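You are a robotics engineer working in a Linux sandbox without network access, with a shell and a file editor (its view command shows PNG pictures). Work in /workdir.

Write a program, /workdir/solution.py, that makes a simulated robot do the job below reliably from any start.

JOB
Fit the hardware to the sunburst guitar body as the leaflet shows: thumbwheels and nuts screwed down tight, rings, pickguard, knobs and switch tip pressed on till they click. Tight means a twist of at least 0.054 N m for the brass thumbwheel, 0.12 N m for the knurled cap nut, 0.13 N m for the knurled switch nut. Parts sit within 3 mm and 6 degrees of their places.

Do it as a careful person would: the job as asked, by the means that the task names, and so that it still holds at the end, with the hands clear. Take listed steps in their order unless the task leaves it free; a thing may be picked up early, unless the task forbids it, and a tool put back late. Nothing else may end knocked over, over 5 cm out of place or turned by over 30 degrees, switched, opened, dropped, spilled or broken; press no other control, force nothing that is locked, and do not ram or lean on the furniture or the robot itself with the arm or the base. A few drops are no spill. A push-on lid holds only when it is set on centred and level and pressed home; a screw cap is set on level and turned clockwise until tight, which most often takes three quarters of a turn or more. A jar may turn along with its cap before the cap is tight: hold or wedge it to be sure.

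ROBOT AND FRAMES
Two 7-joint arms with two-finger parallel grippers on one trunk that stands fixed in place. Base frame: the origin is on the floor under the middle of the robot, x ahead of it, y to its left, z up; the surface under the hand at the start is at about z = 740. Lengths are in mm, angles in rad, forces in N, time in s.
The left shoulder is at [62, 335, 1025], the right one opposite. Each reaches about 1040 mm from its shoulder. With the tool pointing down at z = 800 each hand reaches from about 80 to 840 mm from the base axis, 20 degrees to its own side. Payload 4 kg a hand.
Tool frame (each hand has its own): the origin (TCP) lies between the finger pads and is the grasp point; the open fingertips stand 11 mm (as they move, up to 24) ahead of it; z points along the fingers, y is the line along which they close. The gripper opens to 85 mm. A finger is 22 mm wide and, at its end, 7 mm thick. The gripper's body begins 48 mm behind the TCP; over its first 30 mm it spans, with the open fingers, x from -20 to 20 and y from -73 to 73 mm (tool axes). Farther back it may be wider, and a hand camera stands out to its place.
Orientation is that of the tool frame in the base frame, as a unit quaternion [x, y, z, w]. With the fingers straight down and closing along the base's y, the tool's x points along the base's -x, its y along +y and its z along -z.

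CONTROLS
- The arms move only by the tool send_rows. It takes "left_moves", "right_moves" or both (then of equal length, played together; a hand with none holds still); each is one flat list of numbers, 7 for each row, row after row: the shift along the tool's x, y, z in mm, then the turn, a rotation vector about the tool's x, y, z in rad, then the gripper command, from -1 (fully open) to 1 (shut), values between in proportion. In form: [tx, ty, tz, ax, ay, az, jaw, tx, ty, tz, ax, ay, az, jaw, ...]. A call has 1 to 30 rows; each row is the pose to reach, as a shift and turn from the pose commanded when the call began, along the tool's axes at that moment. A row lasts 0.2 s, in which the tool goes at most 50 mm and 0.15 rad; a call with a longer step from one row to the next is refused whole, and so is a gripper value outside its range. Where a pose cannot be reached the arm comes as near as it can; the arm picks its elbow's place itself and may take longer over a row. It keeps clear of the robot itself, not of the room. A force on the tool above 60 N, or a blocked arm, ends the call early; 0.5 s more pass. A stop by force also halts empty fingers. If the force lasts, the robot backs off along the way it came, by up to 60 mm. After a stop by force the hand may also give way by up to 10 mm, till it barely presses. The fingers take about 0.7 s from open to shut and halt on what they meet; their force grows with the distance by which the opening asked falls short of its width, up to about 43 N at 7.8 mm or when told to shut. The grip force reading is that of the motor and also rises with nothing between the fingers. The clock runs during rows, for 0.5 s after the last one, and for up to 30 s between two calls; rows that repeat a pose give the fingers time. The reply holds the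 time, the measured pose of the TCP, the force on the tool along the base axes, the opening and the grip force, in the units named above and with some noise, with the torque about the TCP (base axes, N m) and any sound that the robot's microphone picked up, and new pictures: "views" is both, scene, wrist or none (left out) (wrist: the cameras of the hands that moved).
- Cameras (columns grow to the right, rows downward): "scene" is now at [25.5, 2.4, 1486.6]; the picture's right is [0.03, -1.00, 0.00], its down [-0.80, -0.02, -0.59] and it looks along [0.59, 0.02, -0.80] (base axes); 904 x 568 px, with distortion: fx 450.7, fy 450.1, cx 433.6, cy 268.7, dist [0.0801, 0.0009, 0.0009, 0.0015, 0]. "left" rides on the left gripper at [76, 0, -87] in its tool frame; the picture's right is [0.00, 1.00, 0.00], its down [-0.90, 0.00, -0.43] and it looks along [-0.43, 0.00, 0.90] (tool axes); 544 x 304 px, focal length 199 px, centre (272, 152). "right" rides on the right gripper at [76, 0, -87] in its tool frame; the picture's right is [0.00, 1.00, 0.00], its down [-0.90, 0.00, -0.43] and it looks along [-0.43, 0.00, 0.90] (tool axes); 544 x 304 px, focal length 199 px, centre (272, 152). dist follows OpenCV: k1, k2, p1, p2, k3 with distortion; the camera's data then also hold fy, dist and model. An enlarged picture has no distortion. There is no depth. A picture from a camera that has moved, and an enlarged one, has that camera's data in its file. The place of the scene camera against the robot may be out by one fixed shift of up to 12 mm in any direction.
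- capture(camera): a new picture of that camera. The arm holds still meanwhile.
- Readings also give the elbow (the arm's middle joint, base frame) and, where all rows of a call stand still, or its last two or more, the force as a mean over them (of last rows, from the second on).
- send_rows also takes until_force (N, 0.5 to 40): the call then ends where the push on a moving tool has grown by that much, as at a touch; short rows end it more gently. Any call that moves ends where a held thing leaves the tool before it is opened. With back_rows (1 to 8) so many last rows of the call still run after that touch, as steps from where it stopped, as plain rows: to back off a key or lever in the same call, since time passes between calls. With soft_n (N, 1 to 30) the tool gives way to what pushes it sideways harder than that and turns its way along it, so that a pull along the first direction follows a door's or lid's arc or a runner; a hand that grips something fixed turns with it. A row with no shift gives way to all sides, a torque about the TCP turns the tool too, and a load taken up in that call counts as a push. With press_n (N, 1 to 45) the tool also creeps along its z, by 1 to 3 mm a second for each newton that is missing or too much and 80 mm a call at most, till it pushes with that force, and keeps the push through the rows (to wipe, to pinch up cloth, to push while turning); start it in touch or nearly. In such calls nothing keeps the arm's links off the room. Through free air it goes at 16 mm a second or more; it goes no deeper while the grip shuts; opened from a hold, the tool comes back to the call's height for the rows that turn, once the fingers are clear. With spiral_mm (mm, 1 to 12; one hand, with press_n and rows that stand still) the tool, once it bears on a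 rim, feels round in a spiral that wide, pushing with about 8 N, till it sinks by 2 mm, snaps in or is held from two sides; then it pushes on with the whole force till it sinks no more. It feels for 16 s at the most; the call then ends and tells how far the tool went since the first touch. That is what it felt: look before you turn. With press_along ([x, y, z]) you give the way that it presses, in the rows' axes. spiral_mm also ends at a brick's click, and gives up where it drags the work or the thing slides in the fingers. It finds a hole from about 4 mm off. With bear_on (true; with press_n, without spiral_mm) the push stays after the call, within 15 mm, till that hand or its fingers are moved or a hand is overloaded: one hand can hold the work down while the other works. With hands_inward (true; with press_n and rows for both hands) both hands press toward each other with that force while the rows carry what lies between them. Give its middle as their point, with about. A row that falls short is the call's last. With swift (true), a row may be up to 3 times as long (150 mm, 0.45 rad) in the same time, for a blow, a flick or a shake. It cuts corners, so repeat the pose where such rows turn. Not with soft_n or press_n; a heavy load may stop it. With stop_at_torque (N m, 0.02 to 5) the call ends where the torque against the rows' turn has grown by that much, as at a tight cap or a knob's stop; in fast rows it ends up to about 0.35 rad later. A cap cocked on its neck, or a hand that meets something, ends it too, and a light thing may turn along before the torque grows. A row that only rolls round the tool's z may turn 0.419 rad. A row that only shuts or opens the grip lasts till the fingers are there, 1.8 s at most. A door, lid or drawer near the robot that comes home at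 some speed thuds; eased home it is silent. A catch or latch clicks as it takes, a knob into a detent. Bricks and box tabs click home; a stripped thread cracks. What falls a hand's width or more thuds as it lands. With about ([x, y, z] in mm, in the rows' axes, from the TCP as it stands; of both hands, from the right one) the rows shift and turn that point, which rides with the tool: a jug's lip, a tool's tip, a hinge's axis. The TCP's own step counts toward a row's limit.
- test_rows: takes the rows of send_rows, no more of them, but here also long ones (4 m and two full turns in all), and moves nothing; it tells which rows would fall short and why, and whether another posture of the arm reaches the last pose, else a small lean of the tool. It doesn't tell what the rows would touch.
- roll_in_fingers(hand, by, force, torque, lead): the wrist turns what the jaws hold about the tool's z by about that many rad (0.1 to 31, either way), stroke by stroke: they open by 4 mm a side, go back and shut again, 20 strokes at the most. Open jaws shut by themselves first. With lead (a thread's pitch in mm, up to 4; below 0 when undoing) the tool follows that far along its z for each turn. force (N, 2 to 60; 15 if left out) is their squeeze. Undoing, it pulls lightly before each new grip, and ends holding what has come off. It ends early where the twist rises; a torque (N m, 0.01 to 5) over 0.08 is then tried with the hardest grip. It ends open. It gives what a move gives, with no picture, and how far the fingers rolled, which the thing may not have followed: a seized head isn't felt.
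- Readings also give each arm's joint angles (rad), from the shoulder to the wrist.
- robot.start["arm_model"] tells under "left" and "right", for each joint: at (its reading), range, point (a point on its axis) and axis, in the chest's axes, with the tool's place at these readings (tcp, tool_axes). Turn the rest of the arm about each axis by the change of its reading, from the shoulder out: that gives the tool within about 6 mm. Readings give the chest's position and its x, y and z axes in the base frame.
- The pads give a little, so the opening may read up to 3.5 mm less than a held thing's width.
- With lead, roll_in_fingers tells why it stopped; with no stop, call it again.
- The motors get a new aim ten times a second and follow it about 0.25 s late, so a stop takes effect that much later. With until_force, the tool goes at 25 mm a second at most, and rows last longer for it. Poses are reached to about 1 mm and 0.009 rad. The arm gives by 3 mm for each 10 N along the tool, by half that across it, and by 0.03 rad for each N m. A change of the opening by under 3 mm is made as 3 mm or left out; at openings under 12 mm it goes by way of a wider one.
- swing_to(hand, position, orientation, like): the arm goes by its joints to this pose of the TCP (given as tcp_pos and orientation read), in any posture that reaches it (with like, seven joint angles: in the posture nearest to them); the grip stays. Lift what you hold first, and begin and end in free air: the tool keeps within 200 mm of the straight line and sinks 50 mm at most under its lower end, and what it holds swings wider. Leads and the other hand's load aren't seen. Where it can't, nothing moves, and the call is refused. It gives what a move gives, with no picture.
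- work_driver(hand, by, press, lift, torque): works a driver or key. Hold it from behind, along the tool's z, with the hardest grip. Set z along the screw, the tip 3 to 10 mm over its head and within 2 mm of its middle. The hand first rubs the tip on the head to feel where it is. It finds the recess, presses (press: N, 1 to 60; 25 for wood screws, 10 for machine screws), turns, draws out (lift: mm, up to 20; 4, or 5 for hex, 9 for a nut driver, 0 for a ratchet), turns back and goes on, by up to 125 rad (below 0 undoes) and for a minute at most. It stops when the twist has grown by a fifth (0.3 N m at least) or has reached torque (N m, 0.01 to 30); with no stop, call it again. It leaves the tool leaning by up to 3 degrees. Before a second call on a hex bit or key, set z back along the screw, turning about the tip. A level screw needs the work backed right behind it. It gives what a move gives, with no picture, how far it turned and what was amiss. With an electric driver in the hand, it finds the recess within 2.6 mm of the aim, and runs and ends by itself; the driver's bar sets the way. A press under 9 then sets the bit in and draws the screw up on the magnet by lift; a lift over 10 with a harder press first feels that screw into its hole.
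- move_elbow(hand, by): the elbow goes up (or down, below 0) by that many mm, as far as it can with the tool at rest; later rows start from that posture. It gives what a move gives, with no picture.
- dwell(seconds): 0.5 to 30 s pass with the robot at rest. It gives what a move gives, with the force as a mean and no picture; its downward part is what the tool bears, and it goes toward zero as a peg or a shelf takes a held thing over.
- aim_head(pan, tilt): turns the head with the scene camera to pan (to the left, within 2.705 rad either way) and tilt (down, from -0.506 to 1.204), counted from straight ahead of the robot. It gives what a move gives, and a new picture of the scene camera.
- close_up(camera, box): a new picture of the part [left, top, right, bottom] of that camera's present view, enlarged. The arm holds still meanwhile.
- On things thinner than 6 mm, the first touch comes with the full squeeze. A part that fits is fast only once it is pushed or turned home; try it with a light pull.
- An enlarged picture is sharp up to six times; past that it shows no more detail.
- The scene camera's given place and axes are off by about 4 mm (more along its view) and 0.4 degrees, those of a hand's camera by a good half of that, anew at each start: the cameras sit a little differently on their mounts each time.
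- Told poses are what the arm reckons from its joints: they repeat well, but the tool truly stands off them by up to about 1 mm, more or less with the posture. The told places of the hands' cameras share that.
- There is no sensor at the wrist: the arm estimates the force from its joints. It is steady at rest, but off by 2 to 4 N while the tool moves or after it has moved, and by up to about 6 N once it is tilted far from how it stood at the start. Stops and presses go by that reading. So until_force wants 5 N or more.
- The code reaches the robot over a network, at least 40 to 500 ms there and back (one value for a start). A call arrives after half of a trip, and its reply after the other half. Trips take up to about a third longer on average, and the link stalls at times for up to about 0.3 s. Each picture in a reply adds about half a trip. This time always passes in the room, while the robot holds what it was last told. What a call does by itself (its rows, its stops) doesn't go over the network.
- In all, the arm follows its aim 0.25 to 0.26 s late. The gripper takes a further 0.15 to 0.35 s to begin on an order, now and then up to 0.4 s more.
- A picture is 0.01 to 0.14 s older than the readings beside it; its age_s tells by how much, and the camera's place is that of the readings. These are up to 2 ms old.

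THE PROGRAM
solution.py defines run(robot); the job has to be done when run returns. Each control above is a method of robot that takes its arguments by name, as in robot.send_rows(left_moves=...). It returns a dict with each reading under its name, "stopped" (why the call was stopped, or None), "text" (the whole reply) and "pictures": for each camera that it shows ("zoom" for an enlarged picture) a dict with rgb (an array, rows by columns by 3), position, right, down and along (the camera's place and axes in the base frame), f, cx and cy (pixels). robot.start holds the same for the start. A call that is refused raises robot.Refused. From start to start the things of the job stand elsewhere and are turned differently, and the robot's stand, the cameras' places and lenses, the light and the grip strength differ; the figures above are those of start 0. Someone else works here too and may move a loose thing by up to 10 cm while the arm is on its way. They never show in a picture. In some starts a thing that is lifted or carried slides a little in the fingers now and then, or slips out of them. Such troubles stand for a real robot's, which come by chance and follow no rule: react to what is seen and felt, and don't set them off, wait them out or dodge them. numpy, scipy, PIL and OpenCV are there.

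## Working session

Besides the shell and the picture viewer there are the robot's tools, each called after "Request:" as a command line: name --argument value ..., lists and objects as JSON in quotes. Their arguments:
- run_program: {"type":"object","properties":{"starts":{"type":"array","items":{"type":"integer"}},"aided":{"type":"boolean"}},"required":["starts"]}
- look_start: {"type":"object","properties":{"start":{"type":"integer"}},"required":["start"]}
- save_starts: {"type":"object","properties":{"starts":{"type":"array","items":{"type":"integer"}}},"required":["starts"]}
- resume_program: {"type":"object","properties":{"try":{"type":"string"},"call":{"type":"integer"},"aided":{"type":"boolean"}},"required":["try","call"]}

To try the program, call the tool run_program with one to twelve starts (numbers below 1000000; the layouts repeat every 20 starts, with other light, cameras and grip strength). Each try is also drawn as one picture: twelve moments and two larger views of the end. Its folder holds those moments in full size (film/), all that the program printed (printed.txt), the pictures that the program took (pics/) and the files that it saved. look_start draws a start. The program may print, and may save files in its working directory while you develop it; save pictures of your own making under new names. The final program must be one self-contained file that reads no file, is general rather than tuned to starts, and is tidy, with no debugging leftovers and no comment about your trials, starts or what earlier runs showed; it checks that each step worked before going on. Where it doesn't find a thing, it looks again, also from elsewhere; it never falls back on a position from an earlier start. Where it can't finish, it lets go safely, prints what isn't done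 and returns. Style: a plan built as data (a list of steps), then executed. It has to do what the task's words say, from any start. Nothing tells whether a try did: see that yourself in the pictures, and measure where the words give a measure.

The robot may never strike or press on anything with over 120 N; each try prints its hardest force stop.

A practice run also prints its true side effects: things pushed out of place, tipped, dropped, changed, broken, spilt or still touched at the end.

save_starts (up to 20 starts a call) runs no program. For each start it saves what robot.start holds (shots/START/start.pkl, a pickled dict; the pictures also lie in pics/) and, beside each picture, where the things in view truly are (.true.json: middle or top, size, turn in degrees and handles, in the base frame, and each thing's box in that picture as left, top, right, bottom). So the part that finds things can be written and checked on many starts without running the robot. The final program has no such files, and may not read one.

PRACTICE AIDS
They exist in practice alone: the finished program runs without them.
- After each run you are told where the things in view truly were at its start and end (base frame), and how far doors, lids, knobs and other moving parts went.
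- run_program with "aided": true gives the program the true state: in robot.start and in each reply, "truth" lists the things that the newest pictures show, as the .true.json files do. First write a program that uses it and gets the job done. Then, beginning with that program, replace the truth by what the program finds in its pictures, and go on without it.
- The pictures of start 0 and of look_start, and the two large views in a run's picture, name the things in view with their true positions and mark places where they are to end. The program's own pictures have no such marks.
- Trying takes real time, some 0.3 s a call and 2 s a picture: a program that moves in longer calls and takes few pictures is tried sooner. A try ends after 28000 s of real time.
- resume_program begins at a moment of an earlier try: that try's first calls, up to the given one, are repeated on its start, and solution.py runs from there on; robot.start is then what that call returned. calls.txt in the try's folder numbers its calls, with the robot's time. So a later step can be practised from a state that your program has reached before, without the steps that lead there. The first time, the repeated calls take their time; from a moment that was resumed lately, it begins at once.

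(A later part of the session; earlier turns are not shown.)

```bash
cd /workdir/dev; ls; wc -l src/*.py; cat build.sh; cat src/00_head.py src/10_view.py src/20_fit.py
```

```text
arm0.py
build.sh
cal.py
ed.py
exp_head.py
fit0.py
last.sh
lib0.py
load.py
locset.pkl
measure_body.py
measure_parts.py
mk_drop.py
mk_locset.py
mk_setup.py
pk.py
r.sh
runview.py
s_drop.py
s_exp.py
s_none.py
s_reach.py
s_sub.py
s_watch.py
sheet.py
src
step.sh
t_loc.py
t_parts.py
t_plan.py
t_reach.py
t_reach2.py
t_scene.py
t_start.py
t_tray.py
t_tumble.py
t_why.py
tail.py
truth.py
tune.py
wheelz.py
   78 src/00_head.py
   68 src/10_view.py
  176 src/20_fit.py
  106 src/30_parts.py
   73 src/40_locate.py
  185 src/50_survey.py
  225 src/60_arm.py
  147 src/70_grasp.py
  163 src/80_cell.py
  411 src/90_job.py
 1632 total
#!/bin/bash
# build.sh [setup.py]: dev build with tail; without argument the final build
cd /workdir/dev
if [ -n "$1" ]; then cat src/*.py tail.py $1 > ../solution.py; else cat src/*.py > ../solution.py; fi
python3 -m py_compile ../solution.py && wc -l ../solution.py; rm -rf ../__pycache__
import re
from collections import Counter, namedtuple
from functools import lru_cache
from itertools import product, takewhile

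import cv2
import numpy as np
from scipy.optimize import least_squares
from scipy.spatial.transform import Rotation

UP = np.array([0.0, 0.0, 1.0])
TABLE = 740.0


# ---------------------------------------------------------------- geometry

def unit(v):
    v = np.asarray(v, float)
    return v / (np.linalg.norm(v, axis=-1, keepdims=True) + 1e-12)


def dot(a, b):
    return (a * b).sum(-1)


def square(v, axis):
    """The direction nearest to v that is square to the axis."""
    return unit(v - axis * dot(v, axis)[..., None])


def frame(shift=(0, 0, 0), turn=(0, 0, 0)):
    """A 4 x 4 pose from a shift and a rotation vector."""
    pose = np.eye(4)
    pose[:3, :3] = cv2.Rodrigues(np.array(turn, float))[0]
    pose[:3, 3] = shift
    return pose


def spin(angle):
    return frame(turn=(0, 0, angle))


def moved(pose, shift):
    return frame(shift) @ pose


def carry(pose, points):
    return np.asarray(points, float) @ pose[:3, :3].T + pose[:3, 3]


def inverse(pose):
    return np.linalg.inv(pose)


def turn_of(pose):
    return Rotation.from_matrix(pose[:3, :3]).as_rotvec()


def tilt_of(pose):
    return float(np.arccos(np.clip(pose[2, 2], -1, 1)))


def levelled(pose, height):
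    """The pose stood level at a height."""
    return frame((*pose[:2, 3], height), (0, 0, np.arctan2(pose[1, 0], pose[0, 0])))


def gap(a, b):
    """Distance and angle between two poses."""
    return np.linalg.norm(a[:3, 3] - b[:3, 3]), np.linalg.norm(turn_of(inverse(a) @ b))


def hull(points):
    """The convex outline of points as seen from above."""
    return cv2.convexHull(points[:, :2].astype(np.float32))[:, 0]


POINT_DOWN = frame(turn=(np.pi, 0, 0))


# ---------------------------------------------------------------- pictures

CAMERA_AT = (76.0, 0.0, -87.0)
EDGE_BINS = 8


class View:
    """A picture with its camera; tool and mount refine the place of a hand camera."""

    def __init__(self, picture, tool=None, mount=np.eye(4)):
        self.rgb = picture["rgb"]
        self.f = picture["f"]
        self.centre = np.array([picture["cx"], picture["cy"]]) - 0.5
        axes = np.array([picture[k] for k in ("right", "down", "along")]).T
        origin = picture["position"] if tool is None else carry(tool, CAMERA_AT)
        self.told = frame(origin, Rotation.from_matrix(axes).as_rotvec())
        self.camera = self.told @ mount
        self.smooth = cv2.GaussianBlur(20 * np.sqrt(self.rgb.astype(np.float32) + 8), (0, 0), 0.8)

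    def pixels(self, seen):
        """Pixels of points that are given in the camera's axes."""
        return seen[..., :2] / np.maximum(seen[..., 2:], 1.0) * self.f + self.centre

    def project(self, points):
        return self.pixels(carry(inverse(self.camera), points))

    def box_round(self, seen, margin):
        """The part of the picture that holds points, given in the camera's axes, with a margin in mm."""
        size = np.array(self.rgb.shape[1::-1])
        corners = np.vstack([self.pixels(seen + (k * margin, k * margin, 0)) for k in (-1, 1)])
        low, high = np.clip([corners.min(0), corners.max(0)], 0, size)
        half = np.maximum(high - low, size / 6) / 2
        middle = np.clip((low + high) / 2, half, size - half)
        return [int(round(v)) for v in (*(middle - half), *(middle + half))]

    def covers(self, pixels, margin=3):
        return ((pixels > margin) & (pixels < np.array(self.rgb.shape[1::-1]) - 1 - margin)).all(-1)

    def sample(self, image, pixels):
        return cv2.remap(image, pixels.astype(np.float32), None, cv2.INTER_LINEAR, borderMode=cv2.BORDER_REPLICATE)

    def nearest_edges(self, pixels, normals, reach):
        """For each pixel, the offset along its normal to the likeliest edge, and that edge's weight."""
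        offsets = np.arange(-reach - 1, reach + 1.01, 0.5)
        line = pixels[:, None] + offsets[:, None] * normals[:, None]
        along = normals[:, None, ::-1] * [1, -1]
        colours = sum(self.sample(self.smooth, line + k * along) for k in (-1.5, 0, 1.5)) / 3
        slope = np.linalg.norm(colours[:, 2:] - colours[:, :-2], axis=2)
        before, here, after = slope[:, :-2], slope[:, 1:-1], slope[:, 2:]
        peaks = here * (here >= before) * (here > after)
        offsets = offsets[2:-2]
        best = np.arange(len(pixels)), (np.sqrt(peaks) * np.exp(-(offsets / reach) ** 2)).argmax(1)
        bend = np.minimum(before[best] - 2 * here[best] + after[best], -1e-6)
        offset = offsets[best[1]] + np.clip(0.25 * (before[best] - after[best]) / bend, -0.5, 0.5)
        return offset, peaks[best] ** 2 / (peaks[best] ** 2 + 25) * self.covers(pixels)

    def edge_maps(self, scale):
        """Edge strength of the shrunk picture, one map for each direction of the normal."""
        small = cv2.resize(self.smooth, None, fx=scale, fy=scale, interpolation=cv2.INTER_AREA)
        gx, gy = (cv2.Sobel(small, cv2.CV_32F, dx, 1 - dx) / 8 for dx in (1, 0))
        total = np.sqrt((gx ** 2 + gy ** 2).sum(2)) + 1e-3
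        maps = []
        for angle in np.arange(EDGE_BINS) * np.pi / EDGE_BINS:
            slope = np.linalg.norm(gx * np.cos(angle) + gy * np.sin(angle), axis=2)
            maps.append(cv2.GaussianBlur((slope / total) ** 6 * slope / (slope + 6), (0, 0), 1.0))
        return np.array(maps, np.float32)


# ---------------------------------------------------------------- edge models
# A model is an array of edge samples: point, tangent, the normals of the two faces
# that meet there, and a flag for a mere limb of a round face.

def rim(core, spacing, step):
    """Feet on a convex core outline with their outward normals, and which of them lie on a bend."""
    core = np.array(core, float)
    if len(core) == 1:
        angles = np.arange(0, 2 * np.pi - 1e-6, step / 2)
        return np.repeat(core, len(angles), 0), angles, np.full(len(angles), step / 2)
    samples = []
    for a, b, c in zip(core, np.roll(core, -1, 0), np.roll(core, -2, 0)):
        out, onward = (np.arctan2(-v[0], v[1]) for v in (b - a, c - b))
        count = max(1, round(np.linalg.norm(b - a) / spacing))
        samples += [(*(a + (b - a) * (i + 0.5) / count), out, 0) for i in range(count)]
        bend = (onward - out) % (2 * np.pi)
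        count = max(1, round(bend / step / 2))
        samples += [(*b, out + bend * (i + 0.5) / count, bend / count) for i in range(count)]
    samples = np.array(samples)
    return samples[:, :2], samples[:, 2], samples[:, 3]


def swept(core, profile, spacing=3.0, step=np.pi / 12):
    """Edges of the solid whose section at each (radius, height) is the core grown by that radius.

    The profile runs with the solid on its left; its first and last points only give the end faces.
    """
    feet, angles, bends = rim(core, spacing, step)
    profile = np.array(profile, float)
    runs = unit(np.diff(profile, axis=0))

    def lifted(r, z, turn=0.0):
        return np.c_[r * np.cos(angles + turn), r * np.sin(angles + turn), np.full(len(angles), z)]

    base, edges = np.c_[feet, np.zeros(len(feet))], []
    for i in range(1, len(profile) - 1):
        faces = [lifted(dz, -dr) for dr, dz in runs[i - 1:i + 1]]
        edges.append(np.c_[base + lifted(*profile[i]), lifted(1, 0, np.pi / 2), faces[0], faces[1], 0 * angles])
        if i < len(profile) - 2:
            (dr, dz), count = runs[i], int(np.linalg.norm(profile[i + 1] - profile[i]) / spacing * 2)
            for k in (np.arange(count) + 0.5) / max(count, 1):
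                point = base + lifted(*(profile[i] + k * (profile[i + 1] - profile[i])))
                sides = [lifted(dz, -dr, turn) for turn in (-bends / 2, bends / 2)]
                edges.append(np.c_[point, lifted(dr, dz), sides[0], sides[1], 1 + 0 * angles][bends > 0])
    return np.vstack(edges)


def marking(core, radius, z, facing=1, spacing=3.0, step=np.pi / 4):
    """The outline of a hole or patch on a face that looks up (1) or down (-1)."""
    edges = swept(core, [(radius + 1, z), (radius, z), (radius - 1, z)], spacing, step)
    edges[:, [8, 11]] = facing
    return edges


def box(x, y):
    return [(x, -y), (x, y), (-x, y), (-x, -y)]


def posed_edges(edges, pose):
    vectors = edges[:, 3:12].reshape(-1, 3) @ pose[:3, :3].T
    return np.c_[carry(pose, edges[:, :3]), vectors.reshape(-1, 9), edges[:, 12]]


def in_sight(edges, seen):
    """The edge samples that show when the model stands at pose seen in a camera's axes."""
    to_eye = inverse(seen)[:3, 3] - edges[:, :3]
    first, second = ((edges[:, i:i + 3] * to_eye).sum(1) > 0 for i in (6, 9))
    return edges[np.where(edges[:, 12] > 0, first != second, first | second)]


def drawn(edges, seen, view):
    """Pixels of edge samples and their normals in the picture."""
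    pixels = view.pixels(carry(seen, edges[:, :3]))
    along = unit(view.pixels(carry(seen, edges[:, :3] + 0.1 * edges[:, 3:6])) - pixels)
    return pixels, along[:, ::-1] * [-1, 1]


# ---------------------------------------------------------------- fitting models to pictures

def refine(edges, views, stand, spread, reaches=(8, 5, 3, 2, 2)):
    """Fit the numbers x that lay the model on the pictures' edges.

    stand(x) gives the model's pose in each view's camera axes; x is expected within spread of zero.
    Returns x and the share of the model's edges that the pictures bear out.
    """
    spread = np.array(spread, float)
    x = np.zeros(len(spread))
    for reach in reaches:
        found = []
        for view, seen in zip(views, stand(x)):
            shown = in_sight(edges, seen)
            pixels, normals = drawn(shown, seen, view)
            inside = view.covers(pixels)
            if inside.sum() < 10:
                return x, 0.0
            pixels, normals = pixels[inside], normals[inside]
            offsets, weights = view.nearest_edges(pixels, normals, reach)
            found.append((shown[inside, :3], pixels + offsets[:, None] * normals, normals, weights))

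        def misses(at):
            return np.concatenate([((view.pixels(carry(seen, points)) - goals) * across).sum(1)
                                   for view, seen, (points, goals, across, _) in zip(views, stand(at), found)])

        weights, miss = np.concatenate([f[3] for f in found]), misses(x)
        slopes = np.array([misses(x + 1e-3 * change) - miss for change in np.diag(spread)]).T * 1e3
        step = np.zeros(len(x))
        for _ in range(5):
            trust = weights / (1 + ((miss + slopes @ step) / max(0.6, reach / 4)) ** 2)
            normal = slopes.T @ (slopes * trust[:, None]) + 4 * np.eye(len(x))
            step = np.linalg.solve(normal, -slopes.T @ (trust * miss) - 4 * x / spread)
        x = x + step * spread
    return x, float(np.mean(weights * np.exp(-((miss + slopes @ step) / 1.5) ** 2)))


def settle(edges, views, pose, spread, reaches=(8, 5, 3, 2, 2)):
    """The pose near the given one, by spread along and about its own axes, that fits best."""
    seen = [inverse(view.camera) @ pose for view in views]
    x, support = refine(edges, views, lambda x: [s @ frame(x[:3], x[3:]) for s in seen], spread, reaches)
    return pose @ frame(x[:3], x[3:]), support


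def lattice(reach, step, rises=(0,)):
    """Level shifts within reach, at each of the rises."""
    marks = np.arange(-(reach // step), reach // step + 1) * step
    return np.array([(x, y, z) for x in marks for y in marks if np.hypot(x, y) <= reach for z in rises], float)


def scan(edges, view, poses, shifts, grain):
    """How much edge the picture, seen at about grain mm a pixel, has under each pose with each shift."""
    back = inverse(view.camera)
    depth = np.clip(carry(back @ poses[0], edges[:, :3])[:, 2].mean(), 100, None)
    scale = min(1.0, depth / view.f / grain)
    maps = np.pad(view.edge_maps(scale), ((0, 0), (1, 1), (0, 0)))
    rows, stack = maps.shape[1], np.vstack(maps)
    steps = (shifts @ back[:3, :3].T).T.astype(np.float32)[:, None]
    cx, cy = ((view.centre + 0.5) * scale - 0.5).astype(np.float32)
    scores = np.zeros((len(poses), len(shifts)))
    for i, pose in enumerate(poses):
        shown = in_sight(edges, back @ pose)
        shown = shown[view.covers(view.pixels(carry(back @ pose, shown[:, :3])))]
        shown = shown[::len(shown) // min(400, max(90, 3000 // len(poses))) + 1]
        if len(shown) >= 10:
            normals = drawn(shown, back @ pose, view)[1]
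            bins = np.round(np.arctan2(normals[:, 1], normals[:, 0]) / np.pi * EDGE_BINS) % EDGE_BINS
            x, y, z = carry(back @ pose, shown[:, :3]).T.astype(np.float32)[:, :, None] + steps
            zoom = np.float32(view.f * scale) / z
            down = np.clip(y * zoom + (cy + 1), 0, rows - 1) + (rows * bins[:, None]).astype(np.float32)
            groups = np.float32(bins // 2 == np.arange(EDGE_BINS // 2)[:, None])
            sums = groups @ cv2.remap(stack, x * zoom + cx, down, cv2.INTER_LINEAR)
            scores[i] = (np.sqrt(sums).sum(0) / np.sqrt(groups.sum(1)).sum()) ** 2
    return scores


def likely_fits(edges, views, poses, shifts, grain, spread, keep):
    """Try the poses with all shifts and settle the most promising. Returns their poses and supports."""
    scores = sum(scan(edges, view, poses, shifts, grain) for view in views)
    starts = [moved(poses[i], shifts[scores[i].argmax()]) for i in np.argsort(-scores.max(1))[:keep]]
    return [settle(edges, views, start, spread) for start in starts]


def search(edges, views, poses, shifts, grain, spread, keep=1):
    return max(likely_fits(edges, views, poses, shifts, grain, spread, keep), key=lambda fit: fit[1])


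def all_round_support(edges, views, pose):
    """The support of those edges that run in the least supported direction; a mere straight line has none."""
    angles, weakest = np.arange(6) * np.pi / 6, []
    for view in views:
        seen = inverse(view.camera) @ pose
        pixels, normals = drawn(in_sight(edges, seen), seen, view)
        offsets, weights = view.nearest_edges(pixels, normals, 2)
        shares = (normals @ [np.cos(angles), np.sin(angles)]) ** 6 + 1e-3
        weakest.append((weights * np.exp(-(offsets / 1.5) ** 2) @ shares / shares.sum(0)).min())
    return float(np.mean(weakest))
```

```bash
cd /workdir/dev; cat src/30_parts.py src/40_locate.py
```

```text
# ---------------------------------------------------------------- the hardware

POINT = [(0, 0)]


class Kind:
    """One sort of part. Its frame has the origin in the middle of the underside; a long part lies along y."""

    def __init__(self, name, colour, core, profile, details=(), turns=2):
        self.name, self.colour = name, colour
        self.round = len(core) == 1
        self.yaw = 1e-6 if self.round else 0.05
        self.turns = [spin(angle) for angle in np.linspace(0, 2 * np.pi, 24 if self.round else turns, endpoint=False)]
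        ends = [(profile[0][0] - 1, profile[0][1]), *profile, (profile[-1][0] - 1, profile[-1][1])]
        shell = swept(core, ends, 3.0 if self.round else 2.5)
        self.edges = np.vstack([shell, *details])
        self.shell = shell[:, :3]
        self.height = self.edges[:, 2].max()
        self.width = np.ptp(self.shell[np.abs(self.shell[:, 1]) <= 11, 0])
        radii, heights = np.transpose(profile)
        marks = np.linspace(0, heights[-1], 100)
        self.waist = marks[np.interp(marks, heights, radii) > radii.max() - 0.4][[0, -1]]

    def footprint(self, pose):
        return hull(carry(pose, self.shell))

    def middle(self, pose):
        return carry(pose, (0, 0, self.height / 2))

    def levels(self, pose):
        """The heights of the part's lowest and highest point."""
        heights = carry(pose, self.edges[:, :3])[:, 2]
        return heights.min(), heights.max()


Part = namedtuple("Part", "kind pose")


def bores(places, radius, top=None):
    """The mouths of holes in a part's underside, and in its top if they go through."""
    return [marking([place], radius, z, facing, step=np.pi / 8)
            for place in places for z, facing in ((0, -1), (top, 1)) if z is not None]


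SADDLES = [swept(np.add(box(2.15, 3.4), (0, y)), [(0, 9), (0.5, 9), (0.5, 13.2), (0, 13.2)])
           for y in np.linspace(-25.55, 25.55, 6)]
POLES = [marking([(x, y)], 2.5, 23.7) for x in (-8.55, 8.55) for y in np.linspace(-25.75, 25.75, 6)]
GUARD_CORE = [(16.8, -48.6), (16.7, 67.7), (3.1, 65), (-13.65, 33.7), (-21.25, -50.2), (-1.8, -61.15)]
KNOB = POINT, [(12.45, 0), (12.45, 11.5), (11.4, 14.46)], bores(POINT, 3.3)

WHEEL = Kind("thumbwheel", "gold", POINT, [(9.35, 0), (9.35, 3.5), (8.96, 4)], bores(POINT, 2.77, 4))
TAIL = Kind("tailpiece", "pale", [(0, -41.8), (0, 41.8)], [(9.5, 0), (9.5, 10), (7.47, 12)],
            bores([(0, -41), (0, 41)], 3.35, 12))
BRIDGE = Kind("bridge", "mixed", [(0, -38.2), (0, 38.2)], [(6.4, 0), (6.4, 8.5), (5.9, 9)],
              bores([(0, -37), (0, 37)], 2.75, 9) + SADDLES)
CAP = Kind("cap nut", "pale", POINT, [(7.1, 0), (7.8, 0.6), (7.8, 9.3), (6.45, 12)], 2 * bores(POINT, 3.4))
PICKUP = Kind("pickup", "dark", box(16, 32), [(3, 0), (3, 22), (1, 23.5)], [marking(box(15, 31.1), 0.5, 23.5)] + POLES)
RING = Kind("pickup ring", "pale", box(20.5, 41.5), [(3, 0), (3, 8)],
            [swept(box(18.25, 34.35), [(2.5, 8), (1.5, 8), (1.5, 0), (2.5, 0)], 2.5)])
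GUARD = Kind("pickguard", "dark", GUARD_CORE, [(5.5, 0), (5.5, 3)],
             [marking(GUARD_CORE, 4.2, 3, spacing=2.5), *2 * bores([(3, 46), (-7, -46)], 2.3, 3)], turns=1)
BLACK = Kind("black knob", "dark", *KNOB)
GOLD = Kind("gold knob", "gold", *KNOB)
WASHER = Kind("switch washer", "pale", POINT, [(16.9, 0), (16.9, 1.6)], bores(POINT, 6.31, 1.6))
NUT = Kind("switch nut", "pale", POINT, [(9.35, 0), (9.35, 5.5), (8.96, 6)], bores(POINT, 6.26, 6))
TIP = Kind("switch tip", "amber", POINT, [(4.93, 0), (5.95, 10.3), (5.48, 14.7), (2.97, 16.9)], bores(POINT, 2.2))

PLAINEST_FIRST = [GUARD, RING, PICKUP, TAIL, BRIDGE, WASHER, GOLD, BLACK, WHEEL, NUT, CAP, TIP]
ON_RESTS = [WHEEL, WASHER, NUT, GUARD]
REVERSIBLE = [WHEEL, WASHER, NUT, RING]


# ---------------------------------------------------------------- the guitar body
# The body's frame has its origin on the table top midway between the pickup cavities, the tail toward +y.

def post(x, y, *profile):
    """Edges of a pin on the body, from its (radius, height over the body's face) corners."""
    corners = [(r, FACE + z) for r, z in profile]
    return swept([(x, y)], [(corners[0][0] + 1, corners[0][1]), *corners, (0, corners[-1][1])], step=np.pi / 8)


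FACE = 45.0
STUDS = [(-41, 151), (41, 151)]
POSTS = [(-37, 101), (37, 101)]
POTS = [(-100.4, 177), (-113, 121), (-98, 65)]
PINS = [(-71, -3), (-81, -95)]
CAVITIES = [(0, 46.9), (0, -46.9)]
HOLLOWS = [*((34.5, 18.5, place) for place in CAVITIES), (27.5, 50, (0, -140))]  # with the neck pocket
CAVITY_DEPTH = 11.0
SWITCH = (85.8, -115)
UPRIGHTS = {
    **{p: post(*p, (6.37, 1.1), (2.99, 1.1), (2.99, 19.3), (2.0, 20.9)) for p in STUDS},
    **{p: post(*p, (4.41, 0), (4.41, 2.2), (2.5, 2.2), (2.5, 19.2), (1.52, 20.9)) for p in POSTS},
    **{p: post(*p, (2.96, 2.1), (2.96, 11.85), (1.8, 13.1)) for p in POTS},
    **{p: post(*p, (4.37, 0), (4.37, 5.1), (1.98, 5.1), (1.98, 10.8), (1.1, 11.8)) for p in PINS},
    SWITCH: post(*SWITCH, (5.97, 1), (5.97, 9), (3, 9), (3, 15), (1.9, 15), (1.9, 25.1), (1.05, 26)),
}
BODY_EDGES = np.vstack([*UPRIGHTS.values(),
                        *(marking(np.add(box(33.45, 17.57), p), 2, FACE, spacing=1.2) for p in CAVITIES)])
BODY_OUTLINE = [(0, 232), (36, 230), (69, 222), (103, 208), (131, 187), (145, 165), (151, 130), (149, 98), (138, 70),
                (117, 35), (104, 7), (101, -14), (105, -42), (121, -87), (130, -130), (125, -161), (112, -186),
                (96, -194), (81, -187), (61, -165), (41, -156), (27, -161), (-30, -161), (-36, -138), (-52, -129),
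                (-94, -134), (-115, -128), (-122, -108), (-119, -77), (-106, -35), (-102, -7), (-108, 21), (-134, 63),
                (-150, 98), (-154, 130), (-146, 165), (-129, 189), (-99, 210), (-62, 224), (-30, 231)]


# ---------------------------------------------------------------- measuring with the hand cameras

def calibrate(views, body):
    """The camera's mount and the body's pose, from views taken with the wrist rolled differently."""
    guesses = [moved(body, rise * UP) @ spin(turn) for rise in (-6, -3, 0, 3, 6) for turn in (-0.02, 0, 0.02)]
    loose = [2, 2, 2, 0.005, 0.005, 0.01]
    singles = [search(BODY_EDGES, [view], guesses, lattice(32, 1.2), 0.9, loose, keep=3)[0] for view in views]
    marks = np.array([(x, y, FACE) for x in (-60, 60) for y in (-30, 100)])
    spread = np.array([3, 3, 3, 0.005, 0.005, 0.005, 20, 20, 0.05])

    def unpack(x):
        return frame(x[:3], x[3:6]), body @ frame((x[6], x[7], 0), (0, 0, x[8]))

    def stand(x):
        mount, pose = unpack(x)
        return [inverse(view.told @ mount) @ pose for view in views]

    def misses(x):
        return np.concatenate([(carry(seen, marks) - carry(inverse(view.camera) @ single, marks)).ravel()
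                               for view, seen, single in zip(views, stand(x), singles)] + [x / spread / 2])

    first = least_squares(misses, np.zeros(9), x_scale=spread).x
    more, support = refine(BODY_EDGES, views, lambda x: stand(first + x), spread, (5, 4, 3, 2, 2))
    return (*unpack(first + more), support)


def attitudes(kind, heading, upset):
    """Ways in which a loose part may lie: level (upset 0), leaning or on its side (1), or anyhow (2)."""
    most = 90 if kind in REVERSIBLE else 180
    if not kind.round:
        rolls = np.radians([(0,), (-30, -15, 0, 15, 30), range(-most, most, 15)][upset])
        pitches = [(0,), (-0.16, 0, 0.16), (-0.32, -0.16, 0, 0.16, 0.32)][upset]
        ends = (0, np.pi) if upset == 2 and len(kind.turns) == 1 else (0,)
        return [spin(heading + turn + end) @ frame(turn=(pitch, 0, 0)) @ frame(turn=(0, roll, 0))
                for turn in np.radians(np.arange(-12, 13, 4)) for end in ends for roll in rolls for pitch in pitches]
    ways = []
    for tilt in np.radians(np.arange(0, min((0, 105, 180)[upset], most) + 1, 15)):
        count = max(1, round(24 * np.sin(tilt)))
        ways += [frame(turn=tilt * spin(2 * np.pi * i / count)[:3, 0]) for i in range(count)]
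    return ways


def locate(kind, views, place, heading, floors, upset, possible):
    """The pose of a loose part that rests on one of the floors near place, and how well the pictures bear it out."""
    poses = [moved(way, np.r_[(place - kind.middle(way))[:2], TABLE - kind.levels(way)[0]])
             for way in attitudes(kind, heading, upset)]
    grain = 0.7 if kind.round else 1.0
    shifts = lattice(20, 1.3 * grain, np.subtract(floors, TABLE))

    def best(starts, spread, keep):
        fits = likely_fits(kind.edges, views, starts, shifts, grain, spread, keep)
        return max(((pose, possible(pose) * all_round_support(kind.edges, views, pose)) for pose, _ in fits),
                   key=lambda fit: fit[1])

    flat = best([pose for pose in poses if tilt_of(pose) < 0.01], [1, 1, 0.3, 0.004, 0.004, kind.yaw], 2)
    free = best(poses, [1, 1, 1, 0.12, 0.12, kind.yaw], 10)
    return flat if flat[1] > free[1] - 0.06 else free


def refit_held(kind, view, pose):
    """The pose of a part between the fingers, where it may have slid or pivoted from the given one.

    One picture tells depth poorly, so the part is taken to be at its old height unless that fits clearly worse.
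    """
    pivot = frame((0, 0, kind.waist.mean()))
    pivoted = [pose @ pivot @ frame(turn=(a, 0, 0)) @ inverse(pivot) for a in np.radians(np.arange(-40, 41, 5))]
    stayed = search(kind.edges, [view], [pose], np.outer(np.arange(-2, 2.1, 0.25), pose[:3, 1]), 0.4,
                    [0.3, 1, 0.02, 0.002, 0.005, kind.yaw / 3])
    slid = search(kind.edges, [view], pivoted, lattice(14, 0.8)[:, [2, 0, 1]] @ pose[:3, :3].T, 0.6,
                  [0.3, 1.5, 1, 0.08, 0.01, kind.yaw / 3], keep=4)
    return stayed if stayed[1] > slid[1] - 0.1 else slid
```

```bash
cd /workdir/dev; cat src/50_survey.py src/60_arm.py
```

```text
# ---------------------------------------------------------------- the bench
# The bench's frame is that of the body as it lies at first. A chart is a raster over it, with its rows along x.

GRAIN = 1.5
CHART = np.dstack(np.meshgrid(np.arange(-330, 420, GRAIN), np.arange(-780, 660, GRAIN), indexing="ij"))


def area(near, far, right, left):
    return [(near, right), (far, right), (far, left), (near, left)]


BENCH = area(-198, 331, -620, 549)
MAT = area(-163, 164, -210, 260)
BOARDS = [area(-153, 167, 280, 470), area(-153, 167, -410, -230)]  # roughly; they are measured at the start
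LEAFLET = area(182, 420, -184, 234)
TRAY = area(25, 331, -780, -517)
BOTTLES = area(148, 190, -780, -550)
CLOTH = area(-250, -10, -780, -565)
WALL = area(340, 420, -780, 660)
ON_MAT, ON_BOARD, ON_REST = 3.0, 8.0, 15.3


def patch(outline, grow=0.0):
    """The cells of a chart that an outline covers when it is grown by so many mm."""
    cells = np.zeros(CHART.shape[:2], np.uint8)
    corners = [np.round((outline - CHART[0, 0])[:, ::-1] / GRAIN * 16).astype(np.int32)]
    cv2.fillPoly(cells, corners, 1, shift=4)
    cv2.polylines(cells, corners, True, 1, max(1, round(2 * grow / GRAIN)), shift=4)
    return cells > 0


def read_chart(chart, points):
    cells = np.clip((points[..., :2] - CHART[0, 0]) / GRAIN + 0.5, 0, np.subtract(chart.shape, 1)).astype(int)
    return chart[cells[..., 0], cells[..., 1]]


def shifted(outline, pose):
    return outline @ pose[:2, :2].T + pose[:2, 3]


def relief_of(blocks, grow=0.0, body=np.eye(4)):
    """Heights of the furniture, the body and (outline, height, doubt) blocks, each grown by doubt * grow."""
    relief = np.zeros(CHART.shape[:2], np.float32)
    slope = np.clip(3.1 * (CHART[..., 0] - LEAFLET[0][0] + 3 * grow), 0, 300)
    hollows = [shifted(np.add(box(x - grow, y - grow), place), body) for x, y, place in HOLLOWS]
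    face = FACE - CAVITY_DEPTH * sum(map(patch, hollows))
    for outline, height, doubt in [(MAT, ON_MAT, 1), (shifted(BODY_OUTLINE, body), face, 2), (LEAFLET, slope, 4),
                                   (CLOTH, 30, 1), (TRAY, 42, 2), (BOTTLES, 100, 3), (WALL, 900, 3), *blocks]:
        relief = np.maximum(relief, patch(outline, doubt * grow) * np.float32(height))
    return relief


FURNITURE = relief_of([(board, ON_BOARD, 0) for board in BOARDS])


# ---------------------------------------------------------------- finding things with the scene camera

def tints(view, stand, height):
    """Charts of redness, blueness and lightness, as a picture shows the level at that height over stand."""
    pixels = view.project(carry(stand, np.dstack([CHART, np.full(CHART.shape[:2], height)])))
    red, green, blue = np.log(view.sample(view.rgb, pixels) + np.float32(8)).transpose(2, 0, 1)
    return np.dstack([red - green, blue - green, (red + green + blue) / 3]), view.covers(pixels, 0)


def stencil(outline, band, hole=None):
    """Weights that average over an outline, and weights that average over a band round it and over its hole."""
    inner = patch(outline) if hole is None else patch(outline) & ~patch(hole)
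    outer = patch(outline, band) & ~cv2.dilate(inner.astype(np.uint8), np.ones((3, 3))).astype(bool)
    reach = int((np.abs(outline).max() + band) / GRAIN) + 2
    window = tuple(slice(int(i) - reach, int(i) + reach + 1) for i in np.round(-CHART[0, 0] / GRAIN))
    return [(cells[window] / cells.sum()).astype(np.float32) for cells in (inner, outer)]


def best_match(inside, outside, stencils):
    """The score, place and stencil number at which inside is high within the stencil and outside low round it."""
    matches = []
    for number, weights in enumerate(stencils):
        within, around = (cv2.matchTemplate(np.pad(chart.astype(np.float32), len(w) // 2), w, cv2.TM_CCORR)
                          for chart, w in zip((inside, outside), weights))
        score = within - around
        matches.append((score.max(), number, np.unravel_index(score.argmax(), score.shape)))
    score, number, cell = max(matches)
    return score, CHART[cell], number


def spot_body(view):
    """A rough pose of the body: it lies on its cork mat, the one large warm patch on the table."""
    ahead = frame((500, 0, TABLE))
    redness = tints(view, ahead, 10)[0][..., 0]
    warm = np.clip((redness - np.median(redness)) / 0.3, 0, 1)
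    headings = np.radians(np.arange(-12, 13, 3))
    mat = np.c_[MAT, np.zeros(4)]
    _, place, number = best_match(warm, warm, [stencil(carry(spin(a), mat)[:, :2], 18) for a in headings])
    return ahead @ frame((*place, 0), (0, 0, headings[number]))


def ramp(chart, low, high):
    return np.clip((chart - low) / (high - low), 0, 1)


def evened(views, stand, height):
    """The tints of the left and the right picture in one chart, relative to the bare table and boards."""
    chart = 0
    for view, half in zip(views, (CHART[..., 1] > 0, CHART[..., 1] <= 0)):
        tint, seen = tints(view, stand, height)
        green, blue = (np.median(tint[patch(BENCH) & (FURNITURE == z) & half & seen], 0) for z in (0, ON_BOARD))
        chart = chart + (tint - (green + blue) / 2) * half[..., None]
    return chart


def spot_boards(views, stand):
    """The blue boards either side of the mat, as blocks."""
    blue = ramp(evened(views, stand, ON_BOARD)[..., 1], -0.05, 0.05)
    headings, blocks = np.radians(np.arange(-5, 6)), []
    for board in BOARDS:
        outlines = [shifted(board - np.mean(board, 0), spin(heading)) for heading in headings]
        near = blue * patch(board, 140)
        _, place, number = best_match(near, near, [stencil(outline, 12) for outline in outlines])
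        blocks.append((outlines[number] + place, ON_BOARD, 1))
    return blocks


def changes(views, earlier, stand, height):
    """How much each cell at that height looks otherwise than it did in the earlier views."""
    change = cv2.blur(evened(views, stand, height) - evened(earlier, stand, height), (3, 3))
    return ramp(np.linalg.norm(change, axis=2), 0.2, 0.4)


def colour_charts(views, stand):
    """How much each cell looks like a thing of any colour or of each colour, and where large things fill it."""
    tint = evened(views, stand, 12)
    red, blue, light = tint.transpose(2, 0, 1)
    bare = ramp(red, 0.12, 0.06) * patch(BENCH)
    light = light - cv2.blur(light * bare, (61, 61)) / (cv2.blur(bare, (61, 61)) + 1e-3)
    cork = np.median(tint[(FURNITURE == ON_MAT) & (CHART[..., 0] < 0)], 0)
    off_cork = np.linalg.norm((cv2.blur(tint, (3, 3)) - cork) * [1, 1, 0.15], axis=2)
    tinted = ramp(red, 0.06, 0.15)
    gold = tinted * ramp(blue, -0.3, -0.55)
    dark = np.maximum(ramp(light, -0.55, -1.0), tinted * ramp(light, -0.15, -0.45) * ramp(blue, -0.3, -0.15))
    pale = np.maximum(tinted * ramp(light, -0.4, -0.1), ramp(light, 0.25, 0.5)) * ramp(blue, -0.38, -0.22)
    thing = np.max([tinted, dark, pale], 0) * np.maximum(ramp(off_cork, 0.12, 0.24), ~patch(MAT, 6))
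    large = (thing > 0.5) | ~patch(BENCH, 10) | (FURNITURE > 32)
    large = cv2.morphologyEx(large.astype(np.uint8), cv2.MORPH_OPEN, cv2.getStructuringElement(2, (41, 41)))
    colours = {"gold": gold, "amber": gold * ramp(red, 0.35, 0.6), "dark": dark, "pale": pale,
               "mixed": np.maximum(gold, pale)}
    return thing, colours, cv2.dilate(large, np.ones((3, 3))) > 0


def spot_parts(views, earlier, stand, floors, kinds, known):
    """One loose part for each of the kinds, with a rough level pose on the bench, apart from the known parts.

    What has changed since the earlier views counts for more, and on the body itself nothing else counts.
    """
    thing, colours, large = colour_charts(views, stand)
    face = patch(BODY_OUTLINE)
    thing = np.where(face, changes(views, earlier, stand, FACE + 5), thing * ~large)
    novelty = np.where(face, 0.8, 0.6 + 0.4 * changes(views, earlier, stand, 12))

    def in_line(points, height):
        """The points at that height that the camera sees in line with the given ones."""
        camera = carry(inverse(stand), views[int(points[0, 1] <= 0)].camera[:3, 3])
        return (camera + (points - camera) * (height - camera[2]) / (points[:, 2:] - camera[2]))[:, :2]

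    def charted(place):
        return FACE + 5 if read_chart(face, place) else 12

    for kind, pose in known:
        thing = thing * ~patch(hull(in_line(carry(pose, kind.edges[:, :3]), charted(pose[:3, 3]))), 6)
    found = []
    for kind in kinds:
        headings = np.radians(np.arange(0, 360 if kind is GUARD else 180, 30 if kind.round else 7.5))
        smear = [(0, 0, 0)] if kind.colour == "pale" or not kind.round else np.outer((-0.3, 0.3), (kind.height, 0, 0))
        outlines = [hull(carry(spin(heading), np.vstack([kind.shell + s for s in smear]))) for heading in headings]
        stencils = [stencil(outline, 7, 0.8 * outline if kind is RING else None) for outline in outlines]
        inside = thing * (0.4 + 0.6 * np.maximum(colours[kind.colour], face))
        _, place, number = best_match(novelty * inside, novelty * (0.6 * thing + 0.15 * (large & ~face)), stencils)
        thing = thing * ~patch(outlines[number] + place, 4)
        floor = min(read_chart(floors, place), FACE)
        floor = ON_REST if floor == ON_BOARD and kind in ON_RESTS else floor
        height = floor + kind.height * (0.9 if len(smear) == 1 else 0.5)
        place = in_line(np.array([[*place, charted(place)]]), height)[0]
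        found.append(Part(kind, frame((*place, floor), (0, 0, headings[number]))))
    return found


# ---------------------------------------------------------------- the gripper's shape

def fingertips(opening):
    """How far the fingertips stand ahead of the TCP."""
    return np.sqrt(57.5 ** 2 - (opening / 2 - 5.5) ** 2) - 33


def block(*ranges, spacing=25):
    marks = [np.linspace(a, b, int(np.ceil(abs(b - a) / spacing)) + 1) for a, b in ranges]
    return np.stack(np.meshgrid(*marks), -1).reshape(-1, 3)


HOUSING = np.vstack([
    block((-22, 22), (-75, 75), (-48, -73)), block((56, 104), (-32, 32), (-80, -124)),
    block((-58, -34), (-36, 36), (-86, -132)), block((30, 72), (-50, 50), (-132, -168)),
    [(50 * np.cos(a), 50 * np.sin(a), z) for a in np.arange(10) * np.pi / 5 for z in range(-110, -360, -45)]])


@lru_cache(maxsize=None)
def gripper_points(opening, play=0.0):
    """Points on the gripper in its tool frame, with room for each finger to open by play."""
    return np.vstack([HOUSING, [(x, side * (opening / 2 + share * (thick + play)), fingertips(opening) - back)
                                for back, thick in ((0, 7.5), (6, 13), (20, 13), (39, 32)) for side in (-1, 1)
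                                for share in (0, 0.33, 0.67, 1) for x in np.linspace(-11, 11, 5)]])


def lifted(tools, height):
    """Tool poses drawn back upward, in the plane of the pads."""
    tools = np.array(tools)
    tools[..., :3, 3] += height * square(UP, tools[..., :3, 1])
    return tools


def clearance(poses, points, relief):
    """How far the points stay above the relief at each of the poses, given in the bench's frame."""
    poses = np.asarray(poses, np.float32)
    spots = points.astype(np.float32) @ np.swapaxes(poses[..., :3, :3], -1, -2) + poses[..., None, :3, 3]
    return (spots[..., 2] - read_chart(relief, spots)).min(-1)


# ---------------------------------------------------------------- the arms

class Trouble(Exception):
    """Something went otherwise than planned."""


UPPER_ARM, FOREARM, HAND = 421.0, 314.0, 310.0
SPANS = np.array([270.0, 720.0])
ROLL = 2.6
WIDE_OPEN = 85.0
EASY_POSTURE = (-0.5, 0.16, 0.0, 1.67, 0.0, 1.31)

Load = namedtuple("Load", "kind pose width")


class Link:
    """The robot, with its latest readings and the sounds heard so far."""

    def __init__(self, robot):
        self.robot, self.state, self.sounds = robot, robot.start, []

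    def call(self, control, **arguments):
        try:
            reply = getattr(self.robot, control)(**arguments)
        except self.robot.Refused as refusal:
            raise Trouble(f"{control} was refused: {refusal}") from refusal
        self.state = {**self.state, **reply}
        self.sounds += re.findall(r"heard: (.*)", reply["text"])
        return reply

    def close_up(self, camera, box):
        return self.call("close_up", camera=camera, box=box)["pictures"]["zoom"]


class Arm:
    """One arm with its gripper and camera. Its roll is the last joint's angle, zero with the camera outward."""

    def __init__(self, link, name):
        self.link, self.name = link, name
        self.side = 1 if name == "left" else -1
        self.shoulder = np.add(link.state["chest position"], link.state["arm_model"][name]["point"][1])
        self.lens = View(link.state["pictures"][name], self.pose)
        self.eye = inverse(self.pose) @ self.lens.told
        self.mount = np.eye(4)
        self.opening = WIDE_OPEN
        self.load = None

    def reading(self, key):
        return self.link.state[f"{self.name}_{key}"]

    @property
    def pose(self):
        return frame(self.reading("tcp_pos"), Rotation.from_quat(self.reading("orientation")).as_rotvec())

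    @property
    def roll_now(self):
        joint = -self.side * self.reading("joint angles")[6]
        return joint + (self.roll(self.pose) - joint + np.pi) % (2 * np.pi) - np.pi

    def forearm(self, position, axis):
        """The span from shoulder to wrist, and the way the forearm points with the elbow up."""
        out = position - HAND * axis - self.shoulder
        span = np.linalg.norm(out, axis=-1)
        cos = np.clip((span ** 2 + FOREARM ** 2 - UPPER_ARM ** 2) / (2 * span * FOREARM), -1, 1)[..., None]
        return span, cos * unit(out) - np.sqrt(1 - cos ** 2) * square(UP, unit(out))

    def roll(self, poses):
        x, axis = poses[..., :3, 0], poses[..., :3, 2]
        ahead = square(self.forearm(poses[..., :3, 3], axis)[1], axis)
        return np.arctan2(dot(np.cross(x, ahead), axis), dot(x, ahead))

    def strain(self, poses):
        """How awkward tool poses are for this arm; infinite beyond its joints' range or near the other shoulder."""
        position, axis, roll = poses[..., :3, 3], poses[..., :3, 2], self.roll(poses)
        span, forearm = self.forearm(position, axis)
        wrist = position - HAND * axis
        usable = ((span > SPANS[0] - 1) & (span < SPANS[1] + 1) & (np.abs(roll) < ROLL)
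                  & (dot(forearm, axis) > -0.35) & (dot(axis, square(-UP, forearm)) > 0.2)
                  & ((wrist[..., 0] > 185) | (self.side * wrist[..., 1] > -200)))
        lean = np.arccos(np.clip(-axis[..., 2], -1, 1))
        cost = 0.6 * lean + 0.35 * lean ** 2 + np.maximum(span - 690, 0) / 200 + 0.015 * np.abs(roll - self.roll_now)
        return np.where(usable, cost, np.inf)

    def posed(self, position, roll, axis=-UP):
        """The tool's pose at a position, pointing as nearly along the axis as the arm's span allows."""
        out = position - self.shoulder
        far = np.linalg.norm(out)
        limits = np.arccos(np.clip((far ** 2 + HAND ** 2 - SPANS ** 2) / (2 * far * HAND), -1, 1))
        angle = np.clip(np.arccos(dot(axis, out) / far), *limits)
        axis = np.cos(angle) * unit(out) + np.sin(angle) * square(axis, unit(out))
        ahead = square(self.forearm(position, axis)[1], axis)
        x = np.cos(roll) * ahead + np.sin(roll) * np.cross(ahead, axis)
        return np.r_[np.c_[x, np.cross(axis, x), axis, position], [[0, 0, 0, 1]]]

    def eased(self, pose):
        return self.posed(pose[:3, 3], np.clip(self.roll(pose), -ROLL - 0.2, ROLL + 0.2), pose[:3, 2])

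    def path(self, stops):
        """Poses a row apart along straight lines through the stops."""
        poses, last = [], np.r_[self.pose[:3, 3], self.pose[:3, 2], self.roll_now]
        for stop in stops:
            first, last = last, np.r_[stop[:3, 3], stop[:3, 2], self.roll(stop)]

            def at(share):
                way = first + share * (last - first)
                return self.posed(way[:3], way[6], unit(way[3:6]))

            shares = np.linspace(0, 1, 25)
            fine = [at(share) for share in shares]
            rows = np.r_[0, np.cumsum([max(d / 42, t / 0.13, 1e-6) for d, t in map(gap, fine, fine[1:])])]
            poses += map(at, np.interp(np.linspace(0, rows[-1], int(rows[-1]) + 2)[1:], rows, shares))
        return poses

    def send(self, steps, **options):
        """Play rows of (shift, turn) in the tool's axes. Tells whether a harmless stop ended them early.

        A seventh number in a row sets the fingers' opening from there on.
        """
        rows = []
        for step in steps:
            self.opening = step[6] if len(step) > 6 else self.opening
            rows += [float(v) for v in (*step[:6], 1 - 2 * self.opening / WIDE_OPEN)]
        stopped = self.link.call("send_rows", **{f"{self.name}_moves": rows}, **options)["stopped"]
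        lost_touch = "left the tool" in (stopped or "")
        if self.load and (lost_touch or self.reading("gripper_width") < self.load.width - 6):
            name, self.load = self.load.kind.name, None
            raise Trouble(f"the {name} slipped from the fingers")
        if stopped and not options and not lost_touch:
            raise Trouble(stopped)
        return bool(stopped)

    def play(self, poses, **options):
        return self.send([(*step[:3, 3], *turn_of(step)) for step in inverse(self.pose) @ np.array(poses)], **options)

    def follow(self, poses):
        """Go along a path through free air and come to rest at its end."""
        poses = poses + poses[-1:] * 2
        for first in range(0, len(poses), 23):
            leg = poses[first:first + 23]
            self.play(leg)
            if gap(self.pose, leg[-1])[0] > 15:
                raise Trouble(f"the {self.name} arm fell short")

    def line(self, goal, pace, **options):
        """Go straight to a pose near by, at about pace mm a row."""
        distance, angle = gap(self.pose, goal)
        count = min(28, int(max(distance / pace, angle / 0.06)) + 1)
        step = inverse(self.pose) @ goal
        shares = np.r_[np.arange(1, count + 1) / count, 1, 1]
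        return self.send(shares[:, None] * np.r_[step[:3, 3], turn_of(step)], **options)

    def creep_to(self, goal, rises):
        """Come down to just over a pose in stages, taking out most of the joints' sideways error at each."""
        self.line(moved(goal, rises[0] * UP), 10)
        for rise in rises[1:]:
            error = (self.pose - goal)[:3, 3] * [1, 1, 0]
            self.line(moved(goal, rise * UP + 0.35 * error), 3)

    def rise(self, height):
        goal = self.eased(lifted(self.pose, height))
        if self.line(goal, 8):
            self.line(goal, 8)

    def unwind(self):
        """Bring the joints back to their easy posture, with the tool ending where it is."""
        if np.abs(np.subtract(self.reading("joint angles")[:6], EASY_POSTURE)).max() > 0.8:
            self.link.call("swing_to", hand=self.name, position=list(self.reading("tcp_pos")),
                           orientation=list(self.reading("orientation")),
                           like=[*EASY_POSTURE, float(-self.side * self.roll_now)])

    def pulls_free(self):
        """Try with a light pull whether what the hand holds comes along."""
        start = self.pose
        return not self.line(moved(start, 14 * UP), 2.5, until_force=12) or gap(self.pose, start)[0] > 8

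    def jaws(self, opening):
        self.send([(0, 0, 0, 0, 0, 0, opening)])

    def picture(self, points, margin):
        """A close-up of the points from the hand's camera."""
        box = self.lens.box_round(carry(inverse(self.pose @ self.eye), points), margin)
        picture = self.link.close_up(self.name, box)
        return View(picture, self.pose, self.mount)
```

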